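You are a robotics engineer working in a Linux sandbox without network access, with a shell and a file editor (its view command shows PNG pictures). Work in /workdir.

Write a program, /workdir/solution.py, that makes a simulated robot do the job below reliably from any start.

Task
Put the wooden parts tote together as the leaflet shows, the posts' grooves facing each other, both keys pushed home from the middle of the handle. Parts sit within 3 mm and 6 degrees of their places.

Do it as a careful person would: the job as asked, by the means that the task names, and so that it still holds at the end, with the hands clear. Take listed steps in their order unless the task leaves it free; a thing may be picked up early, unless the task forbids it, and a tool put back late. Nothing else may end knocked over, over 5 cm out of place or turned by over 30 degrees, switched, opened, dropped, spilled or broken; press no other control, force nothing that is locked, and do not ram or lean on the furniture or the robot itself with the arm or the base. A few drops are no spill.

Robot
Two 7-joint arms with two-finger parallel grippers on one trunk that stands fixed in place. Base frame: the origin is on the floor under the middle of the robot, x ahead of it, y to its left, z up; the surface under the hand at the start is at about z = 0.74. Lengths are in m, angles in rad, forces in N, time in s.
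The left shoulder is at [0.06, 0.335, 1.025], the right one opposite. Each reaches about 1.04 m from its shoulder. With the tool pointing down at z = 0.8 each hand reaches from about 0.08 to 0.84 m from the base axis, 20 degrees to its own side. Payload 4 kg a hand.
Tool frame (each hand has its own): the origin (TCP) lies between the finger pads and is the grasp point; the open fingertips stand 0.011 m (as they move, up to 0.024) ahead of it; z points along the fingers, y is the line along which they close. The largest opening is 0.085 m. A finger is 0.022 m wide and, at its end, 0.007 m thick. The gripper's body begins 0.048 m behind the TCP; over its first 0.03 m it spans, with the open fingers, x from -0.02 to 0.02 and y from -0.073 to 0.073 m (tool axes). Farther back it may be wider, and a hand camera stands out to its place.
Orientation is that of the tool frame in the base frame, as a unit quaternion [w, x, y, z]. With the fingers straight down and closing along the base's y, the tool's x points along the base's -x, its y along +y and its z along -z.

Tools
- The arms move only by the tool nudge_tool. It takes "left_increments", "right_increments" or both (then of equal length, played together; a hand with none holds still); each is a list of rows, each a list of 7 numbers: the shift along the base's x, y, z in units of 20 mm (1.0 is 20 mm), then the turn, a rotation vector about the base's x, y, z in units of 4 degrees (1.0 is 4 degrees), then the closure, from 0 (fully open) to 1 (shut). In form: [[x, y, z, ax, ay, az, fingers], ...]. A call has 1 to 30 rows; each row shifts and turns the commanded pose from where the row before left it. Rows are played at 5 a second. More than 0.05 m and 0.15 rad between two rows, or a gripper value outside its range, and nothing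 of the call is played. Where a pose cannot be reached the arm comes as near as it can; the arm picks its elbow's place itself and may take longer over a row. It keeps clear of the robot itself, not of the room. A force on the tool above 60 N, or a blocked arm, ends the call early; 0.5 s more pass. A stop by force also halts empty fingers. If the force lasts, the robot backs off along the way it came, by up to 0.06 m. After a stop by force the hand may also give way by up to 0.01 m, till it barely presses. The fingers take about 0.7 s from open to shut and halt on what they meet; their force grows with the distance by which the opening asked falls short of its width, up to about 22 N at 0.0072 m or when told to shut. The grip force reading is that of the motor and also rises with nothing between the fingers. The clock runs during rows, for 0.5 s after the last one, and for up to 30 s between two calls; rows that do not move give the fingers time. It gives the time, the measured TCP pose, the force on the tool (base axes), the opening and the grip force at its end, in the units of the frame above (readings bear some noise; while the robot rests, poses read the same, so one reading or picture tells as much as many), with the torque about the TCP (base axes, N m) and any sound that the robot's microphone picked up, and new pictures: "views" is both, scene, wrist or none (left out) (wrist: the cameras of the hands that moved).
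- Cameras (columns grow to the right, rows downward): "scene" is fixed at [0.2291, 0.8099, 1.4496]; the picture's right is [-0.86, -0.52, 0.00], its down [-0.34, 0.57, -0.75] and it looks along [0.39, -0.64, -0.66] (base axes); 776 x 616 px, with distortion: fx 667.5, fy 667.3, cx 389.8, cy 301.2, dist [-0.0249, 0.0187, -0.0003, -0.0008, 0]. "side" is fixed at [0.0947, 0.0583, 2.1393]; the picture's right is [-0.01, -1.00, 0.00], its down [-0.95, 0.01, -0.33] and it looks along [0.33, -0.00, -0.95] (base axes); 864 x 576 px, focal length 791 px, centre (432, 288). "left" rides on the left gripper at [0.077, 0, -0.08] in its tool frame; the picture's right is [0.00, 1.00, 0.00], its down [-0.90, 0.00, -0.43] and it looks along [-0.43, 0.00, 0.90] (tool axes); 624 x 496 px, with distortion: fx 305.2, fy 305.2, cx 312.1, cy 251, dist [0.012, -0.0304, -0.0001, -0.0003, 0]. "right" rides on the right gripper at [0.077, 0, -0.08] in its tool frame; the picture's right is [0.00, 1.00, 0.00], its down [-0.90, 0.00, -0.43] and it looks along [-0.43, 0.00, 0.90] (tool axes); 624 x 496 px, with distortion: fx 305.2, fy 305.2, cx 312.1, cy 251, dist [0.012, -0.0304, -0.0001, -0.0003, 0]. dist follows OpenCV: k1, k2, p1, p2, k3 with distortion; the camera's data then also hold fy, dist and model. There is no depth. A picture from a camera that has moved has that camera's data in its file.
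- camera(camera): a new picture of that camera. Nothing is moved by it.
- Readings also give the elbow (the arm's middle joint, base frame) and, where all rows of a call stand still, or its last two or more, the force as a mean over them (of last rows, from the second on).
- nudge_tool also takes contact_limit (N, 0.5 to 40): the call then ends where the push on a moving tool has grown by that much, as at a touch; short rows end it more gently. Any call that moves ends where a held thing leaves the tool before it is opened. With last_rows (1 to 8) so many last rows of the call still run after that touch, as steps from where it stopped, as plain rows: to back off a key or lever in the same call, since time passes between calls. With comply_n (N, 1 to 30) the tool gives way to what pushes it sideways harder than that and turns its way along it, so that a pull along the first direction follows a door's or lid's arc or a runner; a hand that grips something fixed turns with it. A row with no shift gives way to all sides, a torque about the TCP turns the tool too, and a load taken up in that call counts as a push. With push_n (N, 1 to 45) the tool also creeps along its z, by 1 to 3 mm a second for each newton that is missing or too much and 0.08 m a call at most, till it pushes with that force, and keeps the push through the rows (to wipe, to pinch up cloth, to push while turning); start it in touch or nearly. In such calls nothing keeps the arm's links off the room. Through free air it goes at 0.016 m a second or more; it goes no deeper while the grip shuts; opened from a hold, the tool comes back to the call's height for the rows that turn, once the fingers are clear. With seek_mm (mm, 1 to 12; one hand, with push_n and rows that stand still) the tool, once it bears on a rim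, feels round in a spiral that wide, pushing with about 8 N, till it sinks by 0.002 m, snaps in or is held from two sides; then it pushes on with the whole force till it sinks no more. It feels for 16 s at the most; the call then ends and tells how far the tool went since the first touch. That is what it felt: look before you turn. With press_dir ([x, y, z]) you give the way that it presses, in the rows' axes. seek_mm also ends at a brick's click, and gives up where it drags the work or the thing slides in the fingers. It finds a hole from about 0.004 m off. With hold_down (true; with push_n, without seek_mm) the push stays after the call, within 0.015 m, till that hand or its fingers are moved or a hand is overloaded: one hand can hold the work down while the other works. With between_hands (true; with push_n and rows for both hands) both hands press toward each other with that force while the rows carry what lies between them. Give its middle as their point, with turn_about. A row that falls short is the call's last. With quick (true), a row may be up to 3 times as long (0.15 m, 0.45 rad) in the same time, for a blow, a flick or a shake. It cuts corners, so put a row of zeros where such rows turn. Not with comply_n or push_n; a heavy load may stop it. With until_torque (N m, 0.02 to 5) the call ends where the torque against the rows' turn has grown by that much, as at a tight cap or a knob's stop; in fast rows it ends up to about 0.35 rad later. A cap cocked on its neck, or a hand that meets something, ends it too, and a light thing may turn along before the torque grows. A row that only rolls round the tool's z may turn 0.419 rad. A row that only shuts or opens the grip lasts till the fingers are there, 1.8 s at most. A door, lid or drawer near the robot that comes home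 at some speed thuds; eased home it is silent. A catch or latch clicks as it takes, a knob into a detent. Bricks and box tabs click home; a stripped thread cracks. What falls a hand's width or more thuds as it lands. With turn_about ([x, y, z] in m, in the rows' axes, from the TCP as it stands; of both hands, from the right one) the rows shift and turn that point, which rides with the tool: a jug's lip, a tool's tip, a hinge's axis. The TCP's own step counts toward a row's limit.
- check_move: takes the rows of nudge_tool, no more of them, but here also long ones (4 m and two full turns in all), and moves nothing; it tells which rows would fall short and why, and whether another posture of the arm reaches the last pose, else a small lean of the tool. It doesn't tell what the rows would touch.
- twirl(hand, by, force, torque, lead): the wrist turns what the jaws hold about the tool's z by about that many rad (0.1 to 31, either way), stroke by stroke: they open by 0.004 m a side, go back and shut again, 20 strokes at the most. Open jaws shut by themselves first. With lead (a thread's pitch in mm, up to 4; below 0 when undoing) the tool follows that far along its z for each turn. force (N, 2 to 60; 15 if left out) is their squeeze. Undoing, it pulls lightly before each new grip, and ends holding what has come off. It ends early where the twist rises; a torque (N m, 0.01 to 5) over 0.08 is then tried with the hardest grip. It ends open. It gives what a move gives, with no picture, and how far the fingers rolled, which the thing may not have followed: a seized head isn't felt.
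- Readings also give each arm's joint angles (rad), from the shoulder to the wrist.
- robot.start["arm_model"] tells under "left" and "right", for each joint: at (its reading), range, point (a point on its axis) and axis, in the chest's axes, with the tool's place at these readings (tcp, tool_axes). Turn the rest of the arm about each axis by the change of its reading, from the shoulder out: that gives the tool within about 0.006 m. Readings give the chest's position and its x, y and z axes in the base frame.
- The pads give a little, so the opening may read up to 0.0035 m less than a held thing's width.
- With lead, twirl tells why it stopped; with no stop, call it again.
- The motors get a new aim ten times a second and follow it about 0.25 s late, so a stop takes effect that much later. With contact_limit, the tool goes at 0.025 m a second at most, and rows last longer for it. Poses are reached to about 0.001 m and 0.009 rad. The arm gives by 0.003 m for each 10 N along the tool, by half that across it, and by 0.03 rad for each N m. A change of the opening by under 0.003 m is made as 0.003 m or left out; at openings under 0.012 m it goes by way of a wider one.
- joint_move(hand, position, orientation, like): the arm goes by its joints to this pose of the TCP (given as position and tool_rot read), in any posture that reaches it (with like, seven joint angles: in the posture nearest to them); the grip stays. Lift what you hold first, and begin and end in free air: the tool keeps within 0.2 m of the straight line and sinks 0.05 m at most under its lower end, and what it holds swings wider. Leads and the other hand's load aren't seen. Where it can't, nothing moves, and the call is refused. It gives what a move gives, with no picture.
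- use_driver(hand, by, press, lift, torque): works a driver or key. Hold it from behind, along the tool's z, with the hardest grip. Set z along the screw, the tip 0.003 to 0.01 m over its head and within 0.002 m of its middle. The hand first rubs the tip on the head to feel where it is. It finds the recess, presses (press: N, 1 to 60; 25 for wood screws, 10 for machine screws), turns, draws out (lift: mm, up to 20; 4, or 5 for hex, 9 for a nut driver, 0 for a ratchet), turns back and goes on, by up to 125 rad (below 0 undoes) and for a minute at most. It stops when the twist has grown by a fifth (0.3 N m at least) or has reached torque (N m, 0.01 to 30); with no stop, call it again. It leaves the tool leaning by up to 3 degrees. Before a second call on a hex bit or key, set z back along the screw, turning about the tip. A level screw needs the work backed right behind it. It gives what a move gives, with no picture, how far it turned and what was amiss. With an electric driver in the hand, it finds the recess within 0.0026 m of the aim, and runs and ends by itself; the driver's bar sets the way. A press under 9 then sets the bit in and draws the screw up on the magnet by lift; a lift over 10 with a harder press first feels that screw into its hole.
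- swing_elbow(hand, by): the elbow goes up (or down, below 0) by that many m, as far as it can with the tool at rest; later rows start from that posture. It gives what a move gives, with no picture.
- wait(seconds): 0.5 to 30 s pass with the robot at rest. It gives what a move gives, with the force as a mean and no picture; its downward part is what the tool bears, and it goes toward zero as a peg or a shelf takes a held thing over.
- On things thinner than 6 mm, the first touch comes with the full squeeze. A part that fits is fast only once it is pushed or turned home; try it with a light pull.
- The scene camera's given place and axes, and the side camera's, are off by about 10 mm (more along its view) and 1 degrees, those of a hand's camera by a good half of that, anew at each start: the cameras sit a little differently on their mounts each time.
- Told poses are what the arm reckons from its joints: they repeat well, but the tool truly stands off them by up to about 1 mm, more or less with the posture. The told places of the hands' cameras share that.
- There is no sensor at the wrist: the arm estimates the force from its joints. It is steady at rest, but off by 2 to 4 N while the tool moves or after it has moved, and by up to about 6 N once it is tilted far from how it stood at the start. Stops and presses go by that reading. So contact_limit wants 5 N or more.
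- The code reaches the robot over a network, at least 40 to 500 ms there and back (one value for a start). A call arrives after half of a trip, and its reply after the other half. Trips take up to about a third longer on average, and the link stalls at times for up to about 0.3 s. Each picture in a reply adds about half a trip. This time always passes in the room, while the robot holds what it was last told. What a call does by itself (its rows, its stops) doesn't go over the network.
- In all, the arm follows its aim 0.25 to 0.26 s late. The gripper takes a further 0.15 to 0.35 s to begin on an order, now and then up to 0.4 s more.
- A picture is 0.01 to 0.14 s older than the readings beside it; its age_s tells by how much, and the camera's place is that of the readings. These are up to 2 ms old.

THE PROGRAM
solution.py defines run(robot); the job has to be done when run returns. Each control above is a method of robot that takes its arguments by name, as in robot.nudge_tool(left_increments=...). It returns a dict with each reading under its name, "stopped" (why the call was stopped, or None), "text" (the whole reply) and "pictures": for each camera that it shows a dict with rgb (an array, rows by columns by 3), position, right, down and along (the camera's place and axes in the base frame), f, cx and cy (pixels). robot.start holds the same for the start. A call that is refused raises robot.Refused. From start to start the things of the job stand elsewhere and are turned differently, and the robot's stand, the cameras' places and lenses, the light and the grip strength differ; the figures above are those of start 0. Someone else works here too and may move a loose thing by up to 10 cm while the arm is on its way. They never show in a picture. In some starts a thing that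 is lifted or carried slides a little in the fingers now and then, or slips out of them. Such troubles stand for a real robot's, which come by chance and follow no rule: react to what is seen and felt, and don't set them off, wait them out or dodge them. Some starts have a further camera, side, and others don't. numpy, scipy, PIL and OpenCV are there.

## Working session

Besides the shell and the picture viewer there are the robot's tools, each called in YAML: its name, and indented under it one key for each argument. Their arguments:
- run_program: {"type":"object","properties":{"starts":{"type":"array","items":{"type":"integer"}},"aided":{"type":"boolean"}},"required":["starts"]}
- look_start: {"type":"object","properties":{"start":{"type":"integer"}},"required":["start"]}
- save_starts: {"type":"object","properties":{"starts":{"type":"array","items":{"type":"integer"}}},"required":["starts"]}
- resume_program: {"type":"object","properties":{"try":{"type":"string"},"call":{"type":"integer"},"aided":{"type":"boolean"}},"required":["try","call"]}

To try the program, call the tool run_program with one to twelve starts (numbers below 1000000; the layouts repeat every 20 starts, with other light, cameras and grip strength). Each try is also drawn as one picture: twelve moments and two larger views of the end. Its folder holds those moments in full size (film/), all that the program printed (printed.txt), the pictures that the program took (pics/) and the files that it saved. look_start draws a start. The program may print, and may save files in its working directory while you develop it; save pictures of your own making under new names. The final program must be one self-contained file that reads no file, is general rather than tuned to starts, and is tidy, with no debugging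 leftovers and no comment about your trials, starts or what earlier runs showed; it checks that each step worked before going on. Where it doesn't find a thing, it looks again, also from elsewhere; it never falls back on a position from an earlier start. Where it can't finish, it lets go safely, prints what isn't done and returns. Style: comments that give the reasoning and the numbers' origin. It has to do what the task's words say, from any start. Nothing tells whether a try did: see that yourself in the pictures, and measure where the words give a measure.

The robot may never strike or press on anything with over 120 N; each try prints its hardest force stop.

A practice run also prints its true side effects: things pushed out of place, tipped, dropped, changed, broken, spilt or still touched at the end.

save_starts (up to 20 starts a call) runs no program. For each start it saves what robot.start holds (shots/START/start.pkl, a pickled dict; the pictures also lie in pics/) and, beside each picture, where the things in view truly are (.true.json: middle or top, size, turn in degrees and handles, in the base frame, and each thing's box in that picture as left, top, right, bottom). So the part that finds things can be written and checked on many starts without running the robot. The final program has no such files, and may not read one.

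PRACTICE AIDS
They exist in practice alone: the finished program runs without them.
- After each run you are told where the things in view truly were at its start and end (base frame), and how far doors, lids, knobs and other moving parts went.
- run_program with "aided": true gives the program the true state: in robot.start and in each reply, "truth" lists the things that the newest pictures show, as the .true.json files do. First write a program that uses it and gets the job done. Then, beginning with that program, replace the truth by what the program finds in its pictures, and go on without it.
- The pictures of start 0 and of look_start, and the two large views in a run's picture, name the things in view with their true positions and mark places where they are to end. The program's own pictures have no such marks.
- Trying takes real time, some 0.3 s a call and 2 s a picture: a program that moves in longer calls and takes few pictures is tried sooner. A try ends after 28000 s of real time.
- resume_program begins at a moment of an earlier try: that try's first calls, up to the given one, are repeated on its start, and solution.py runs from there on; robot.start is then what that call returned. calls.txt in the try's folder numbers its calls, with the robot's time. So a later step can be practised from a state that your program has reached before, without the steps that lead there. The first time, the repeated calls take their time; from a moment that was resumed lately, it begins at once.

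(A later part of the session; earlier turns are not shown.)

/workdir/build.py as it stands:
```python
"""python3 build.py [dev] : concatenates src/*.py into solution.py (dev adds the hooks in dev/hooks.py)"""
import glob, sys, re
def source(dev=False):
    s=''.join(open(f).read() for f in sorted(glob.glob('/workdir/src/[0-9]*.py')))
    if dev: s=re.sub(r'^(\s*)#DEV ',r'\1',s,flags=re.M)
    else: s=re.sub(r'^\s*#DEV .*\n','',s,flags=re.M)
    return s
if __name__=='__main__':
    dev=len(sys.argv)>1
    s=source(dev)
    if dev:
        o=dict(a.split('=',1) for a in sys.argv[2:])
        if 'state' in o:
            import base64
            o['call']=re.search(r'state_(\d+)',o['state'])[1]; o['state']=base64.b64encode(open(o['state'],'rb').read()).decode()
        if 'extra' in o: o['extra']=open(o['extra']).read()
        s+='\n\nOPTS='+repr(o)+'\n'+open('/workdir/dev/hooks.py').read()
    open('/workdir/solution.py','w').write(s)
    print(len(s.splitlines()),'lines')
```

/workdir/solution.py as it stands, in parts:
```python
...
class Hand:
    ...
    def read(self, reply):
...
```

```bash
cd /workdir; cat src/20_vision.py
```

```text
# ---------------------------------------------------------------- seeing
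# A colour is judged by its tint, (log R/G, log B/G), which shade hardly changes.  These are
# the kit's tints under a neutral light, in the order PALE, WALNUT, BLUE, MAT, UNKNOWN.

TINTS = np.array([[0.09, -0.21], [0.26, -0.26], [-0.49, 0.27], [-0.32, -0.09], [0, 0]])
MARK_ERROR = 0.6      # px; neighbouring marks err alike, so each counts as no better than this


def tint_of(rgb):
    logs = np.log(rgb + 10.)
    return logs[..., ::2] - logs[..., 1:2]


def sample(image, pixels, how=cv2.INTER_LINEAR):
    """The image's values at an n x m array of pixels."""
    return cv2.remap(image, np.float32(pixels), None, how, borderMode=cv2.BORDER_REPLICATE)


def cast(shape, rays):
    """Where rays (x, y, 1) from the origin first meet a shape: depth, block (-1: none), normal."""
    z = shape.corners[..., 2]
    flat = shape.corners[..., :2] / np.maximum(z, 1)[..., None]
    straddles = (z.min(1) < 1)[:, None]
    low, high = np.where(straddles, -9, flat.min(1)), np.where(straddles, 9, flat.max(1))
    near = np.tile(z.max(1) > 1, (len(rays), 1))
    for k in range(2):
        near &= (rays[:, k, None] > low[:, k]) & (rays[:, k, None] < high[:, k])
    i, j = np.nonzero(near)
    faces = shape.faces[j]
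    rate = np.einsum('nfk,nk->nf', faces[..., :3], rays[i]) + 1e-12
    crossing = -faces[..., 3] / rate
    entries = np.where(rate < 0, crossing, 0)
    enter = entries.max(1)
    hits = np.flatnonzero((enter > 0) & (enter < np.where(rate > 0, crossing, np.inf).min(1)))
    hits = hits[np.argsort(enter[hits])]
    met, first = np.unique(i[hits], return_index=True)
    hits = hits[first]
    depth, block, normal = np.full(len(rays), 1e6), np.full(len(rays), -1), np.zeros((len(rays), 3))
    depth[met], block[met], normal[met] = enter[hits], j[hits], faces[hits, entries[hits].argmax(1), :3]
    return depth, block, normal


class View:
    """A picture, the chain of links that places its camera, and the hands' shapes at that moment."""

    def __init__(self, picture, hands, *links):
        self.picture, self.hands, self.links = picture, hands, links
        self.size = np.array(picture['rgb'].shape[1::-1])
        self.focal = np.array([picture['f'], picture.get('fy', picture['f'])])
        self.centre = np.array([picture['cx'], picture['cy']])
        self.lens = np.array(picture.get('dist', np.zeros(5)), float)

    @property
    def pose(self):
        return chained(self.links)

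    def rgb(self):
        return cv2.GaussianBlur(np.float32(self.picture['rgb']), (0, 0), 0.6)

    def colours(self):
        """Which of the kit's colours each pixel has.  The mat serves to take out the light's cast."""
        rgb = cv2.GaussianBlur(self.rgb, (0, 0), 0.6)
        tint = tint_of(rgb)
        on_mat = norm(tint - TINTS[MAT], axis=2) < 0.12
        if on_mat.mean() > 0.02:
            tint -= np.median(tint[on_mat], axis=0) - TINTS[MAT]
        red, blue = tint[..., 0], tint[..., 1]
        # Pale wood turns yellow-brown in the shade, but never as red as walnut.
        walnut = (red > 0.1) & (red < 0.5) & (red + 0.5 * blue > 0.06) & (blue > -0.45)
        pale = (red > 0) & (blue < -0.11) | (rgb[..., 0] > 245)
        return np.select([(red < -0.2) & (blue > 0.12), (red < -0.14) & (blue < 0.04), walnut, pale],
                         [BLUE, MAT, WALNUT, PALE], UNKNOWN)

    def project(self, points):
        """Pixels of points in the camera's frame.  The lens model only holds inside the
        picture, so it is cut off at the corners' radius."""
        x, y = np.moveaxis(points[..., :2] / np.maximum(points[..., 2:], 1), -1, 0)
        k1, k2, p1, p2, k3 = self.lens
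        r = np.minimum(x * x + y * y, 2)
        gain = 1 + r * (k1 + r * (k2 + r * k3))
        return np.stack([x * gain + 2 * p1 * x * y + p2 * (r + 2 * x * x),
                         y * gain + 2 * p2 * x * y + p1 * (r + 2 * y * y)], -1) * self.focal + self.centre

    def rays(self, pixels):
        rays = np.c_[(pixels - self.centre) / self.focal, np.ones(len(pixels))]
        for _ in range(4):
            rays[:, :2] += (pixels - self.project(rays)) / self.focal
        return rays

    def on_plane(self, pixels, z):
        """Where the pixels' rays meet a level plane."""
        rays = self.rays(pixels) @ self.pose[:3, :3].T
        return self.pose[:3, 3] + rays * ((z - self.pose[2, 3]) / np.minimum(rays[:, 2:], -1e-3))

    def shows(self, pixels, margin=4):
        return ((pixels > margin) & (pixels < self.size - 1 - margin)).all(-1)

    def scene(self, things):
        """All solids in the camera's frame, and each block's owner: a thing's number, the next
        number for the hands, and, in a last entry that stands for no block, -1."""
        shapes = [thing.solid for thing in things] + [self.hands]
        owners = np.repeat(np.arange(len(shapes)), [len(shape.faces) for shape in shapes])
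        return join(*shapes).at(inv(self.pose)), np.r_[owners, -1]


def leverage(links, points, pull, columns):
    """How far points that ride on a chain move along `pull` per unit of each free link's slack."""
    slopes, pivot = np.zeros((len(points), 6 * len(columns))), SAME
    for link in links:
        pivot = pivot @ link.pose
        if link in columns:
            slopes[:, columns[link]] = np.c_[pull @ pivot[:3, :3], np.cross(points - pivot[:3, 3], pull) @ pivot[:3, :3]]
    return slopes


def unknowns(links):
    """For the links that have play: their columns in the equations, and how firmly each unknown is held."""
    links = [link for link in dict.fromkeys(links) if link.play.any()]
    columns = {link: slice(6 * k, 6 * k + 6) for k, link in enumerate(links)}
    return columns, np.concatenate([np.maximum(link.play, 1e-6) ** -2 for link in links])


class Marks:
    """Points, about 5 px apart, along those edges of the things (or of one of them) that a view should show."""

    def __init__(self, view, things, only=None):
        self.view, self.things = view, things
        scene, owners = view.scene(things)
        edge_owner = np.repeat(np.arange(len(things)), [len(thing.kind.shape.edges) for thing in things])
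        start, span = scene.edges[:, 0], scene.edges[:, 1] - scene.edges[:, 0]
        nearest = np.maximum(norm(start + span / 2, axis=1) - norm(span, axis=1) / 3, 60)
        across = norm(np.cross(span, unit(start + span / 2)), axis=1)
        counts = np.clip(across * view.focal[0] / nearest / 5, 1, 80).astype(int)
        if only:
            counts[edge_owner != things.index(only)] = 0
        edge = np.repeat(np.arange(len(counts)), counts)
        share = (np.arange(len(edge)) - np.repeat(np.cumsum(counts) - counts, counts) + 0.5) / counts[edge]
        points = start[edge] + span[edge] * share[:, None]
        keep = np.flatnonzero((points[:, 2] > 20) & view.shows(view.project(points)))
        keep = keep[cast(scene, points[keep] / points[keep, 2:])[0] > points[keep, 2] - 0.3]
        edge, share = edge[keep], share[keep]
        self.owner = edge_owner[edge]
        ends = np.concatenate([thing.kind.shape.edges for thing in things])[edge]
        self.local = ends[:, 0] + (ends[:, 1] - ends[:, 0]) * share[:, None]
        self.direction = unit(ends[:, 1] - ends[:, 0])
        self.locate()

        # What lies to either side says how plain the edge will be, and which way its tint changes.
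        colours = np.array([thing.kind.colour for thing in things] + [UNKNOWN, UNKNOWN])
        (depth0, block0, face0), (depth1, block1, face1) = (
            cast(scene, view.rays(self.pixels + 0.7 * side * self.normals)) for side in (-1, 1))
        colour0, colour1 = colours[owners[block0]], colours[owners[block1]]
        self.step = unit(TINTS[colour1] - TINTS[colour0]) * ((colour0 != UNKNOWN) & (colour1 != UNKNOWN))[:, None]
        self.weight = np.select([colour0 != colour1, (face0 * face1).sum(1) < 0.9, abs(depth0 - depth1) > 4],
                                [1, 0.6, 0.3], 0)

        # Edges less than 3 px apart run together in the picture; only the plainest is to be trusted.
        i, j = cKDTree(self.pixels).query_pairs(5, output_type='ndarray').T
        gap = abs(((self.pixels[i] - self.pixels[j]) * self.normals[i]).sum(1))
        rivals = (abs((self.normals[i] * self.normals[j]).sum(1)) > 0.9) & (gap > 0.4) & (gap < 3)
        i, j = np.r_[i[rivals], j[rivals]], np.r_[j[rivals], i[rivals]]
        self.weight[i[self.weight[j] >= self.weight[i]]] *= 0.15

    def locate(self):
        """Brings the marks' points (in the camera's frame), pixels and normals up to date."""
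        to_camera = inv(self.view.pose)
        poses = np.array([to_camera @ thing.pose for thing in self.things])[self.owner]
        self.points = np.einsum('nij,nj->ni', poses[:, :3, :3], self.local) + poses[:, :3, 3]
        self.pixels = self.view.project(self.points)
        ahead = self.view.project(self.points + 0.1 * np.einsum('nij,nj->ni', poses[:, :3, :3], self.direction))
        self.normals = unit(ahead - self.pixels)[:, ::-1] * (-1, 1)

    def slopes(self, columns):
        """How many pixels each mark moves along its normal per unit of each unknown."""
        eye = self.view.pose
        pull = np.stack([((self.view.project(self.points + 0.01 * axis) - self.pixels) * self.normals).sum(1)
                         for axis in (X, Y, Z)], 1)
        pull, points = 100 * pull @ eye[:3, :3].T, carry(eye, self.points)
        slopes = -leverage(self.view.links, points, pull, columns)
        for k in np.unique(self.owner):
            rows = self.owner == k
            slopes[rows] += leverage(self.things[k].links, points[rows], pull[rows], columns)
        return slopes

    def profiles(self, reach):
        """Along each mark's normal, every half pixel: the offset, the picture's slope, and its
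        contrast where the slope has a peak.  A tint that changes the wrong way (a shadow, say) counts less."""
        steps = np.arange(-reach - 2, reach + 2.01, 0.5)
        spots = self.pixels[:, None] + steps[:, None] * self.normals[:, None]
        aside = 1.5 * self.normals[:, None, ::-1] * (-1, 1)
        rgb = sum(sample(self.view.rgb, spots + s * aside, cv2.INTER_CUBIC) for s in (-1, 0, 1)).clip(0) / 3
        slope = norm(rgb[:, 4:-2] - rgb[:, 2:-4], axis=2)
        contrast = slope / (rgb[:, 3:-3].mean(2) + 40)
        tints = tint_of(rgb)
        agrees = ((tints[:, 6:] - tints[:, :-6]) * self.step[:, None]).sum(2)
        contrast *= np.where(self.step.any(1)[:, None], np.clip(0.3 + agrees / 0.1, 0.15, 1), 1)
        contrast[:, 1:-1] *= (slope[:, 1:-1] >= slope[:, :-2]) & (slope[:, 1:-1] > slope[:, 2:])
        contrast[:, [0, -1]] = 0
        return steps[3:-3], slope, contrast

    def measure(self, reach):
        """For each mark, how far along its normal the picture's edge lies, and how plain it is."""
        steps, slope, contrast = self.profiles(reach)
        rows = np.arange(len(slope))
        best = (np.sqrt(contrast) * np.exp(-(steps / reach) ** 2))[:, 1:-1].argmax(1) + 1
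        before, at, after = (slope[rows, best + k] for k in (-1, 0, 1))
        offset = steps[best] + 0.25 * np.clip((before - after) / np.minimum(before - 2 * at + after, -1e-6), -1, 1)
        return offset, plainness(contrast[rows, best])

    def found(self):
        """For each mark, how surely the picture has an edge within a pixel of it."""
        self.locate()
        offset, plain = self.measure(1.5)
        return np.minimum(2 * plain, 1) * (abs(offset) < 1)


def plainness(contrast):
    """From 0 to 1.  The cameras' grain alone gives contrasts of up to about 0.03."""
    return np.clip((contrast - 0.03) / 0.1, 0, 1)


def marks_in(views, things, only=None):
    return [marks for marks in (Marks(view, things, only) for view in views) if len(marks.owner)]


Support = namedtuple('Support', 'found expected')


def support(all_marks, things):
    """For each thing, the weight of its marks that have an edge under them, and that of all."""
    tally = np.zeros((len(things), 2))
    for marks in all_marks:
        np.add.at(tally, marks.owner, np.c_[marks.found() * marks.weight, marks.weight])
    return {thing: Support(*row) for thing, row in zip(things, tally)}


def borne_out(views, things, thing):
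    """The share of a thing's edges that the views show.  A long part that has slid lengthwise still has
    most of its edges in place, so those across its length must show too."""
    marks = marks_in(views, things, thing)
    if not marks:
        return 0
    found, weight, across = map(np.concatenate, zip(*((m.found(), m.weight, abs(m.direction[:, 1]) < 0.5) for m in marks)))
    #DEV log('   borne out', round(found @ weight), round(weight.sum()), 'across', round(found @ (weight * across)), round(weight @ across), level=2)
    return min(found @ weight / (weight.sum() + 1), (found @ (weight * across) + 5) / (0.8 * weight @ across + 5))


def fit(views, things, reaches=(4, 3, 2, 1.5), only=None, links=None):
    """Sets the links' slack so that the things' edges fall on the pictures', looking for each within a
    shrinking reach (px).  All links with play take part, unless one thing or some links are named.
    Returns the support."""
    #DEV record_fit(views, things, reaches, only)
    columns, firmness = unknowns(links or ([only.own] if only else [link for item in (*views, *things) for link in item.links]))
    for k, reach in enumerate(reaches):
        if k % 2 == 0:
            all_marks = marks_in(views, things, only)
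        if not all_marks:
            break
        rows = []
        for marks in all_marks:
            marks.locate()
            rows.append((*marks.measure(reach), marks.weight, marks.slopes(columns)))
        offset, plain, weight, slopes = map(np.concatenate, zip(*rows))
        slack = np.concatenate([link.slack for link in columns])
        change = np.zeros(len(slack))
        for _ in range(4):
            trust = plain * weight / MARK_ERROR ** 2 / (1 + ((offset - slopes @ change) / (reach / 3)) ** 2)
            change = np.linalg.solve(slopes.T @ (slopes * trust[:, None]) + np.diag(firmness),
                                     slopes.T @ (trust * offset) - firmness * slack)
        for link, own in columns.items():
            link.slack = link.slack + change[own]
    return support(all_marks, things)


def vote(views, things, thing, moves):
    """Which of many moves of a thing's own link (rows of six numbers) lays the most of its marks on
    edges.  This reaches much farther than a fit.  Returns the move and its gain over staying.  Each mm
    costs half a mark, lest a long thing be moved along its length for nothing."""
    reach = 45
    columns, _ = unknowns([thing.own])
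    moves = np.r_[np.zeros((1, 6)), moves]
    score = -0.5 * norm(moves[:, :3], axis=1)
    for marks in marks_in(views, things, thing):
        steps, _, contrast = marks.profiles(reach)
        merit = np.float32(plainness(contrast) * marks.weight[:, None])
        merit = cv2.GaussianBlur(cv2.dilate(merit, np.ones((1, 5))), (5, 1), 1)
        spot = np.rint(np.float32(2 * marks.slopes(columns)) @ np.float32(moves.T)).astype(int) + len(steps) // 2
        score += np.take_along_axis(merit, spot.clip(0, len(steps) - 1), 1).sum(0)
    return moves[score.argmax()], score.max() - score[0]


@functools.cache
def bare_mat():
    """The board from above, 4 mm to a pixel and the kit's origin in the middle: 1 where the mat is bare."""
    image = np.zeros((256, 256), np.float32)
    covers = [FIXTURES.shape, BASE.shape] + [kind.shape.at(shift(x, y, z)) for kind, x, y, z, _ in RACKED]
    for shape, value in [(GREEN_MAT.shape, 1)] + [(shape, 0) for shape in covers]:
        for corners in shape.corners:
            cv2.fillConvexPoly(image, cv2.convexHull(np.int32(np.rint(corners[:, :2] / 4 + 127.5))), value)
    return cv2.GaussianBlur(image, (0, 0), 1.2)


def find_board(view, yaws):
    """The kit's pose by one view, and the area of green (mm2) that bears it out.  Whatever is green
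    lies on the mat's own plane, so the green pixels are laid on that plane and the bare mat
    is slid over them."""
    z, corner, size = TABLE_Z + BOARD, np.array([-350, -1100]), (460, 550)
    ground = np.stack(np.meshgrid(*(4. * np.arange(n) for n in size), [z]), -1)[:, :, 0] + (*corner, 0)
    points = carry(inv(view.pose), ground)
    pixels = view.project(points)
    green = sample(np.float32(view.colours == MAT), pixels) * (view.shows(pixels) & (points[..., 2] > 0))
    best = 0, SAME
    for yaw in yaws:
        pattern = cv2.warpAffine(bare_mat(), cv2.getRotationMatrix2D((127.5, 127.5), -yaw, 1), (256, 256))
        _, area, _, place = cv2.minMaxLoc(cv2.matchTemplate(np.float32(green), pattern, cv2.TM_CCORR))
        if 16 * area > best[0]:
            best = 16 * area, shift(*(corner + 4 * (np.array(place) + 127.5)), z) @ turn(Z, yaw)
    return best[::-1]
```

```bash
cd /workdir; cat src/25_loose.py; cat dev/x_guard.py dev/x_drop.py; cat dev/sumry.sh
```

```text
def groove_signs(view, things, post):
    """For a post's sides +x, +y, -x and -y: how much the view speaks for a groove (above 0) or against.
    A groove shows as a dark stripe down the side's middle, and as a notch in the shoulder."""
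    spots = np.array([(10.9, 0, z) for z in range(6, 92, 5)] + [(8.2, y, POST_TOP) for y in (-1, -0.3, 0.3, 1)])
    normals = np.where(spots[:, 2:] < POST_TOP, X, Z)
    scene, signs = view.scene(things)[0], np.zeros(4)
    for side in range(4):
        pose = inv(view.pose) @ post.pose @ turn(Z, 90 * side)
        points = carry(pose, spots[:, None] + np.outer((0, 7.3, -7.3), Y))
        pixels = view.project(points)
        depth = cast(scene, (points / points[..., 2:]).reshape(-1, 3))[0].reshape(-1, 3)
        usable = (((depth > points[..., 2] - 1) & view.shows(pixels)).all(1) & (norm(pixels[:, 1] - pixels[:, 2], axis=1) > 9)
                  & ((normals @ pose[:3, :3].T * unit(points[:, 0])).sum(1) < -0.3))
        shade = np.log(sample(view.rgb, pixels).mean(2) + 10)
        # Light that falls off across the side leaves the middle between its flanks; the grain is under 0.1.
        contrast = abs(shade[:, 0] - np.median(shade, axis=1))
        signs[side] = np.clip(contrast / 0.1 - 1, -1, 1)[usable].sum()
    return signs


def read_grooves(views, things, post):
    """Turns a post's model to the quarter that all views of it so far speak for.  Returns whether it had to."""
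    signs = post.grooves + sum(groove_signs(view, things, post) for view in views)
    quarter = np.argmax(signs + np.roll(signs, -1))
    post.grooves = np.roll(signs, -quarter)
    #DEV log('  grooves', post.grooves.round(), quarter, level=2)
    if quarter:
        post.links[-1].put(post.links[-1].pose @ turn(Z, 90 * quarter))
    return bool(quarter)


def grooves_known(post):
    """Whether the quarter taken is well ahead of the next best; one side seen in one view counts up to 22."""
    quarters = post.grooves + np.roll(post.grooves, -1)
    return quarters[0] - quarters[1:].max() > 30


def dowel_sign(views, things, solid, pose):
    """How much speaks for a post's dowel being where a pose has it; the rest of a post is the same end for end.
    About a third of any marks find some edge by chance."""
    shaft = Thing(Kind('shaft', box(0, 0, 21.8, 21.8, 0, POST_TOP).with_edges(), WALNUT), Link(pose))
    dowel = Thing(Kind('dowel', prism([circle(0, 0, 8, 16)], POST_TOP, 107), PALE), Link(pose))
    scene = things + [shaft, dowel]
    found, expected = support(marks_in(views, scene, dowel), scene)[dowel]
    return found - expected / 3 - 20 * (solid.distance(carry(pose, [(0, 0, 103)]), 1)[0] < 0)


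# ---------------------------------------------------------------- things that lie loose

STRIDE = 2                            # px between the samples of a picture
GRAIN = 2                             # mm between the samples of a surface
LOOSE_PLAY = (3, 3, 3, 4, 4, 4)       # how well an outline gives a pose
FOUND_PLAY = (1.2,) * 3 + (1.5,) * 3  # and a fit to several views; one more view is not to overrule that


class Sight:
    """What a view shows beyond the things that are known."""

    def __init__(self, view, things):
        self.view = view
        seen = view.colours[::STRIDE, ::STRIDE]
        rays = view.rays(STRIDE * np.argwhere(np.ones_like(seen))[:, ::-1])
        scene, owners = view.scene(things)
        depth, block, _ = map(np.concatenate, zip(*(cast(scene, some) for some in np.array_split(rays, 16))))
        self.depth, owner = depth.reshape(seen.shape), owners[block].reshape(seen.shape)
        self.behind = carry(view.pose, rays * depth[:, None]).reshape(*seen.shape, 3)
        known = np.array([thing.kind.colour for thing in things] + [UNKNOWN, UNKNOWN])[owner]
        # The leaflet's print has all the parts' colours.
        plain = np.array([thing.kind is not EASEL for thing in things] + [False, True])[owner]
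        telling = plain & (view.rgb[::STRIDE, ::STRIDE].max(2) > 30)
        self.news = np.where(telling & (seen != known), seen, UNKNOWN)
        # For each colour of part: 1 where it shows though nothing known has it, and -1 where the known shows.
        # Walnut that blurs into the mat passes for pale wood, and pale wood in deep shade for walnut.
        self.evidence = np.zeros((3, *seen.shape), np.float32)
        for colour in (PALE, WALNUT, BLUE):
            akin = (seen <= WALNUT) & (colour <= WALNUT)
            layer = np.select([self.news == colour, seen == colour, (seen == known) | (seen == MAT), akin], [1, 0.2, -1, 0.7], 0)
            self.evidence[colour] = cv2.GaussianBlur(np.float32(layer * telling), (0, 0), 0.6)

    def blobs(self, colour):
        """Patches of a colour that nothing known accounts for: the point behind each, and its area in mm2."""
        mask = cv2.morphologyEx(np.uint8(self.news == colour), cv2.MORPH_OPEN, np.ones((3, 3), np.uint8))
        count, labels = cv2.connectedComponents(mask)
        areas = (self.depth * STRIDE / self.view.focal[0]) ** 2
        return [(np.median(self.behind[labels == k], axis=0), areas[labels == k].sum()) for k in range(1, count)]


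@functools.cache
def surface(kind):
    """Points on a grid all over a part's surface, and their normals times the area that each stands for."""
    low, high = kind.shape.corners.min((0, 1)), kind.shape.corners.max((0, 1))
    counts = np.ceil((high - low) / GRAIN).astype(int)
    size = (high - low) / counts
    cells = low + size * (np.argwhere(np.ones(counts)) + 0.5)
    inside = np.pad(kind.shape.distance(cells, 1).reshape(counts) <= 0, 1).astype(int)
    points, normals = [], []
    for k, axis in enumerate(np.eye(3)):
        step = np.diff(inside, axis=k)
        points += list(low + size * (np.argwhere(step) - 0.5 + axis / 2))
        normals += list(np.outer(-step[step != 0], axis) * size.prod() / size[k])
    return np.array(points), np.array(normals)


@functools.cache
def skin(kind):
    """500 of the surface's points that stand for all, with their normals and their colours."""
    points, normals = surface(kind)
    chosen = np.random.default_rng(0).permutation(len(points))[:500]
    dowel = (points[chosen, 2] > POST_TOP + 2) & (kind is POST)
    return points[chosen], normals[chosen] * len(points) / len(chosen), np.where(dowel, PALE, kind.colour)


def likeness(kind, sights, poses, every=1):
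    """For each pose: the area of the part's outline that the sights bear out, less what they deny; and its whole area."""
    points, normals, colours = (values[::every] for values in skin(kind))
    score, whole = np.zeros((2, len(poses)))
    for sight in sights:
        seen = inv(sight.view.pose) @ poses
        spots = points @ seen[:, :3, :3].swapaxes(1, 2) + seen[:, None, :3, 3]
        areas = -every * ((normals @ seen[:, :3, :3].swapaxes(1, 2)) * unit(spots)).sum(2).clip(None, 0)
        pixels = sight.view.project(spots)
        u, v = np.moveaxis(np.rint(pixels.clip(0, sight.view.size - STRIDE) / STRIDE).astype(int), -1, 0)
        areas *= sight.view.shows(pixels) & (spots[..., 2] < sight.depth[v, u] + 2)
        score += (areas * sight.evidence[colours, v, u]).sum(1)
        whole += areas.sum(1)
    return score, whole


def resting_turns():
    """Each of a block's six faces downward, the underside first."""
    return [SAME, turn(X, 90), turn(Y, 90), turn(Y, -90), turn(X, -90), turn(X, 180)]


def outline_poses(kind, sights, solid, near):
    """Poses at which a part's outline fills a patch near a point, without sinking into the solid.  For each
    face that may lie downward, and for leaning poses, a family of guesses is shaken ever more gently;
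    each keeps what improves it, and the worst drop out.  The families' winners come back, the best first."""
    random = np.random.default_rng(0)
    corners = kind.shape.corners.reshape(-1, 3)
    middle, length = (corners.min(0) + corners.max(0)) / 2, np.ptp(corners, axis=0).max()
    probes = skin(kind)[0][:24]
    guesses = [turn(Z, yaw) @ rest for rest in resting_turns() for yaw in range(0, 360, 20)]
    guesses += [twist(np.r_[0, 0, 0, v]) for v in Rotation.random(36, random).as_rotvec()]
    poses = np.array([shift(*near + Z * (1 - carry(guess, corners - middle)[:, 2].min())) @ guess for guess in guesses])
    families, tries = len(poses) // 18, 24
    for k, spread in enumerate(np.geomspace(0.2, 0.008, 24)):
        # At first a guess keeps its face down.
        moves = random.normal(size=(len(poses) * tries, 6)) * spread * (length, length, length / 2, 1, 1, 1)
        moves *= random.random(moves.shape) < (0.9, 0.9, *[0.4 * (k > 3)] * 3, 0.6)
        moves[::tries] = 0
        shaken = np.repeat(poses, tries, 0)
        shaken[:, :3, :3] = Rotation.from_rotvec(moves[:, 3:]).as_matrix() @ shaken[:, :3, :3]
        shaken[:, :3, 3] += moves[:, :3]
        placed = shaken @ shift(*-middle)
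        score, whole = likeness(kind, sights, placed, 4 if k < 10 else 2)
        sunk = -solid.distance((probes @ placed[:, :3, :3].swapaxes(1, 2) + placed[:, None, :3, 3]).reshape(-1, 3), 0)
        score = (score - 0.5 * whole.mean() * sunk.reshape(len(placed), -1).mean(1)).reshape(-1, tries)
        size = len(poses) // families
        best = (np.argsort(-score.max(1).reshape(families, size))[:, :max(2, size - 1 - (size > 8))]
                + size * np.arange(families)[:, None]).ravel()
        poses, scores = shaken[tries * best + score[best].argmax(1)], score[best].max(1)
    return [poses[k] @ shift(*-middle) for k in np.argsort(-scores) if scores[k] > 0.7 * scores.max()]


class Strokes:
    """The straight edges in a view that have a colour to one side, and that nothing known accounts for."""

    def __init__(self, view, things, colour):
        self.view = view
        ends = cv2.createLineSegmentDetector().detect(np.uint8(view.rgb.mean(2)))[0].reshape(-1, 2, 2)
        ends = ends[norm(ends[:, 1] - ends[:, 0], axis=1) > 8]
        normals = unit(ends[:, 1] - ends[:, 0])[:, None, ::-1] * (-1, 1)
        spots = np.linspace(ends[:, 0], ends[:, 1], 9, axis=1)
        marks = Marks(view, things)
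        distance, k = cKDTree(np.r_[marks.pixels, [(-99, -99)]]).query(spots, range(1, 5))
        k = k.clip(None, len(marks.pixels) - 1)
        known = ((distance < 5) & (abs(((marks.pixels[k] - spots[:, :, None]) * marks.normals[k]).sum(3)) < 1.5)
                 & (abs((marks.normals[k] * normals[:, None]).sum(3)) > 0.98)).any(2)
        tinted = np.maximum(*((sample(np.uint8(view.colours), spots + 2.5 * side * normals, cv2.INTER_NEAREST) == colour).mean(1)
                              for side in SIGNS))
        self.ends = ends[(known.mean(1) < 0.7) & (tinted > 0.5)]
        self.rays = view.rays(self.ends.reshape(-1, 2)).reshape(-1, 2, 3) @ view.pose[:3, :3].T
        # For each of twelve directions: how far each pixel is from a stroke that runs that way, give or take 15 degrees.
        layers = np.ones((12, *view.size[::-1]), np.uint8)
        for (a, b), slant in zip(np.rint(self.ends).astype(int), self.slant(self.ends[:, 1] - self.ends[:, 0])):
            for layer in (int(slant), int(slant) + 1):
                cv2.line(layers[layer % 12], a.tolist(), b.tolist(), 0)
        self.distance = np.array([cv2.distanceTransform(layer, cv2.DIST_L2, 3) for layer in layers])

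    @staticmethod
    def slant(spans):
        return np.degrees(np.arctan2(spans[..., 1], spans[..., 0])) % 180 / 15

    def backing(self, points, directions, reach):
        """From 0 to 1, how near points on edges in the room come to strokes that run their way."""
        eye = self.view.pose
        points, directions = (points - eye[:3, 3]) @ eye[:3, :3], directions @ eye[:3, :3]
        pixels = self.view.project(points)
        layer = np.rint(self.slant(directions[..., :2] * points[..., 2:] - points[..., :2] * directions[..., 2:])).astype(int) % 12
        u, v = np.moveaxis(np.rint(pixels.clip(0, self.view.size - 1)).astype(int), -1, 0)
        return (1 - self.distance[layer, v, u] / reach).clip(0) * self.view.shows(pixels)


def edges_in_room(strokes, solid, near, radius):
    """The ends of the plainest edges that strokes of several views agree on.  Shadows, grain and print
    lie on the solid's own surface, and are left out."""
    found = []
    for one, other in itertools.permutations(strokes, 2):
        eye, planes = one.view.pose[:3, 3], unit(np.cross(other.rays[:, 0], other.rays[:, 1]))
        depths = (planes @ (other.view.pose[:3, 3] - eye)) / (one.rays @ planes.T + 1e-9)
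        ends = eye + (one.rays[:, :, None] * depths[..., None]).swapaxes(1, 2)
        # Two planes that are within 12 degrees of each other don't fix a line.
        crossing = abs(unit(np.cross(one.rays[:, 0], one.rays[:, 1])) @ planes.T) < 0.98
        ends = ends[crossing & (norm(ends - near, axis=3) < radius).all(2)]
        spots = np.linspace(ends[:, 0], ends[:, 1], 7, axis=1)
        backing = np.array([view.backing(spots, ends[:, 1:] - ends[:, :1], 3).mean(1) for view in strokes])
        for k in np.flatnonzero((backing > 0.45).sum(0) >= min(3, len(strokes))):
            if np.median(solid.distance(spots[k], 5)) > 2.5 and spots[k, :, 2].min() > TABLE_Z + 2:
                found.append(((backing[:, k].sum() - 1.3) * norm(ends[k, 1] - ends[k, 0]), ends[k]))
    chosen = []
    for _, ends in sorted(found, key=lambda entry: -entry[0]):
        if all(min(norm(ends - other), norm(ends[::-1] - other)) > 8 for other in chosen):
            chosen.append(ends)
    return chosen[:24]


def edge_poses(kind, views, things, solid, near):
    """Poses at which a part's edges fall on strokes, the best first; this also finds pale wood on pale wood.
    Each of its longer edges is laid along each edge in the room, end to end, and the part is turned about it."""
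    strokes = [Strokes(view, things, kind.colour) for view in views]
    edges = kind.shape.edges
    lengths = norm(edges[:, 1] - edges[:, 0], axis=1)
    share, k = np.modf(np.interp(np.arange(0.5, 80) / 80, np.cumsum(np.r_[0, lengths]) / lengths.sum(), np.arange(len(edges) + 1)))
    directions = np.diff(edges[k.astype(int)], axis=1)[:, 0]
    points = edges[k.astype(int), 0] + share[:, None] * directions

    def along(a, b):
        return frame(a, (0.3, 0.5, 0.8), b - a)

    def scores(poses, every, reach):
        turns = poses[:, :3, :3].swapaxes(1, 2)
        return sum(view.backing(points[::every] @ turns + poses[:, None, :3, 3], directions[::every] @ turns, reach).sum(1)
                   for view in strokes)

    spins, poses = np.array([turn(Z, angle) for angle in range(0, 360, 6)]), []
    for ends in edges_in_room(strokes, solid, near, lengths.max() + 120):
        fitting = edges[lengths > max(norm(ends[1] - ends[0]) - 8, lengths.max() / 5)]
        laid = np.array([inv(along(*edge[::way])) for edge in fitting for way in SIGNS]).reshape(-1, 1, 4, 4)
        guesses = np.concatenate([(along(*ends[::way]) @ spins @ laid).reshape(-1, 4, 4) for way in SIGNS])
        poses += list(guesses[np.argsort(-scores(guesses, 3, 7))[:30]])
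    return [poses[k] for k in np.argsort(-scores(np.reshape(poses, (-1, 4, 4)), 1, 5))]


def distinct(kind, poses):
    """The poses, less those at which a part fills about the same room as at an earlier one."""
    corners, earlier = kind.shape.corners.reshape(-1, 3), []
    for pose in poses:
        if all(tree.query(carry(pose, corners))[0].max() > 4 for tree in earlier):
            earlier.append(cKDTree(carry(pose, corners)))
            yield pose


def settle(part, views, things, solid):
    """Fits a guess at a part's pose to the views."""
    fit(views, things + [part], (5, 4), only=part)
    # A fit would leave a long part too far along itself, or a panel off by its thickness.
    slides = np.concatenate([np.outer(np.arange(-24, 25), np.r_[axis, 0, 0, 0]) for axis in (X, Y, Z)])
    part.own.put(part.own.pose @ twist(vote(views, things + [part], part, slides)[0]))
    fit(views, things + [part], (3, 2), only=part)
    if part.kind is POST:
        flips = SAME, turn(Y, 180, POST_TOP / 2 * Z)
        part.own.put(part.own.pose @ max(flips, key=lambda flip: dowel_sign(views, things, solid, part.pose @ flip)))
        read_grooves(views, things + [part], part)
    fit(views, things + [part], (2, 1.5), only=part)


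def locate(kind, views, things, near, anchor, patch=True):
    """A part of a kind that lies near a point, as a Thing on the anchor link, or None.  Its edges give a few poses,
    and so does its outline if there is a patch of its colour at the point.  Each is fitted and then judged."""
    #DEV record_fit(views, things, (kind, near), 'locate')
    sights, solid = [Sight(view, things) for view in views], join(*(thing.solid for thing in things))
    poses = list(itertools.islice(distinct(kind, edge_poses(kind, views, things, solid, near)), 5))
    points, normals = surface(kind)
    best = 0, None
    for pose in distinct(kind, poses + (outline_poses(kind, sights, solid, near) if patch else [])):
        if kind in (SIDE, RAIL, HANDLE) and pose[2, 2] < 0:
            # These are the same either side up.
            pose = pose @ turn(Y, 180, middle_of(kind))
        part = Thing(kind, anchor, Link(inv(anchor.pose) @ pose, LOOSE_PLAY))
        settle(part, views, things, solid)
        found = support(marks_in(views, things + [part], part), things + [part])[part].found
        share = borne_out(views, things + [part], part)
        (score,), (whole,) = likeness(kind, sights, part.pose[None])
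        sunk = (solid.distance(carry(part.pose, points - 2.5 * unit(normals)), 1) < 0).mean()
        #DEV log('    candidate', carry(inv(anchor.pose) @ part.pose, middle_of(kind)).round(1), 'up', part.pose[2, :3].round(2), 'heading', round(angle_about(Z, X, part.pose[:3, 1] * (1, 1, 0))), 'edges', round(found), round(share, 2), 'outline', round(score / (whole + 1), 2), 'sunk', round(sunk, 2), level=2)
        #DEV CANDS.append((part.pose, found, share, score, whole, sunk, len(poses))) if 'CANDS' in globals() else None
        # A pose that sinks into other things needs plainer edges; it isn't ruled out, as these may have been knocked aside.
        if found > 25 and share > max(0.55, 0.4 + sunk) and score > 0.1 * whole:
            best = max(best, (found * share ** 3 * (1 + score / whole) * np.exp(-4 * sunk), part), key=lambda entry: entry[0])
    return best[1]
# practice: gives up early, so that a hopeless try doesn't take hours
_adv0 = _Job.advance
_G = {}
def _guard(self, seat):
    if _G.get('seat') is not seat: _G.update(seat=seat, t=_N[1])
    if seat.steps > 16 or _N[1] - _G['t'] > 1500:
        log('FATAL guard', seat.kind.name, seat.steps); truth('fatal'); checkpoint(self); raise SystemError('guard')
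    return _adv0(self, seat)
_Job.advance = _guard
# practice: lets parts fall on purpose, to exercise the recovery
_follow = Cell.follow
_DROP = {}
def _fol(self, hand, path):
    if 'rng' not in _DROP:
        _DROP['rng'] = r = np.random.default_rng(int(self.robot.start['pictures']['left']['rgb'].sum()) if 'state' not in OPTS else 0)
        _DROP['seats'] = {k for k in range(len(self.seats)) if r.random() < (0.14 if k < 4 else 0.33 if k < 15 else 0.15) and 'state' not in OPTS}
        log('DROPS', _DROP['seats'])
    k = next((k for k, s in enumerate(self.seats) if not s.part), None)
    if hand.load and path and k in _DROP['seats'] and len(path) > 3:
        _DROP['seats'].remove(k)
        cut = int(_DROP['rng'].integers(1, len(path) - (6 if hand.load.kind is KEY and len(path) > 9 else 1)))
        _follow(self, hand, path[:cut])
        log('DROP', hand.load.kind.name, carry(inv(self.kit.pose) @ hand.load.pose, middle_of(hand.load.kind)).round())
        part, hand.load = hand.load, None
        part.links = (Link(part.pose),)
        hand.play(path[cut:cut + 2], gap=min(hand.width + 10, 85))
        hand.move(hand.aim)
        self.lose(part)
        raise Trouble(f'the {part.kind.name} slipped out (on purpose)')
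    return _follow(self, hand, path)
Cell.follow = _fol
_fetch = _Job.fetch
def _f(self, seat, parts):
    try: return _fetch(self, seat, parts)
    except Trouble as t:
        if 'no hand can take' in str(t):
            _DROP['none'] = _DROP.get('none', 0) + 1
            if _DROP['none'] > 1: log('FATAL', t); truth('fatal'); raise SystemError(str(t))
        raise
_Job.fetch = _f
# practice: tips the long divider over in its groove
_adv = _Job.advance
def _tip(self):
    part = self.groove.part; opts = []
    for hand, grasp in itertools.product(self.hands, grasps(LONG)):
        on = self.base.pose @ part.own.home @ shift(z=14) @ grasp.tool
        way = [hand.leaned(shift(z=HOVER) @ on), on]
        if self.is_clear(hand, opened(52, 0), way, self.obstacles(), 2): opts.append((hand.strain(np.array(way)).max() + grasp.cost, hand, way))
    _, hand, (over, on) = min(opts, key=lambda o: o[0])
    self.travel(hand, over, 20, [on]); s = _DROP['rng'].choice([-1, 1])
    hand.move(*line(over, on, 6), *line(on, shift(18 * s) @ on, 3), contact_limit=8); hand.move(shift(13 * s, 0, HOVER) @ on)
    log('TIPPED')
def _a(self, seat):
    if 'rng' in _DROP and 'tip' not in _DROP: _DROP['tip'] = _DROP['rng'].random() < 0.4
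    if _DROP.get('tip') and seat is self.crossing and not self.holder():
        _DROP['tip'] = False; _tip(self)
    return _adv(self, seat)
_Job.advance = _a
#!/bin/bash
# one line per run of a batch
for r in /workdir/runs/$1_start*; do echo "== $(basename $r) $(grep -E 'END real' $r/log.txt | cut -c1-60) | $(tail -1 $r/printed.txt | cut -c1-70)"; grep -E "TROUBLE|UNFLIP|STRAIGHTEN|TIPPED|HANDOVER|LAY|FATAL|Error|EARLY" $r/log.txt | sed -e 's/ *\([0-9]*\) *[0-9.]* /\1 /' -e 's/TROUBLE the //' -e 's/ slipped out (on purpose)/ DROP/' -e 's/HANDOVER.*/HO/' -e 's/LAY.*/LAY/' | tr '\n' ';' | cut -c1-${2:-900}; echo; done
```

```bash
cd /workdir; rm -rf dev/src_021; cp -r src dev/src_021; python3 build.py dev extra=dev/x_guard.py; python3 -c "import ast;ast.parse(open('solution.py').read())"; df -h /workdir | tail -1; du -sh runs
```

```text
2585 lines
/dev/vda        252G   15G   67G  18% /
13G	runs
```

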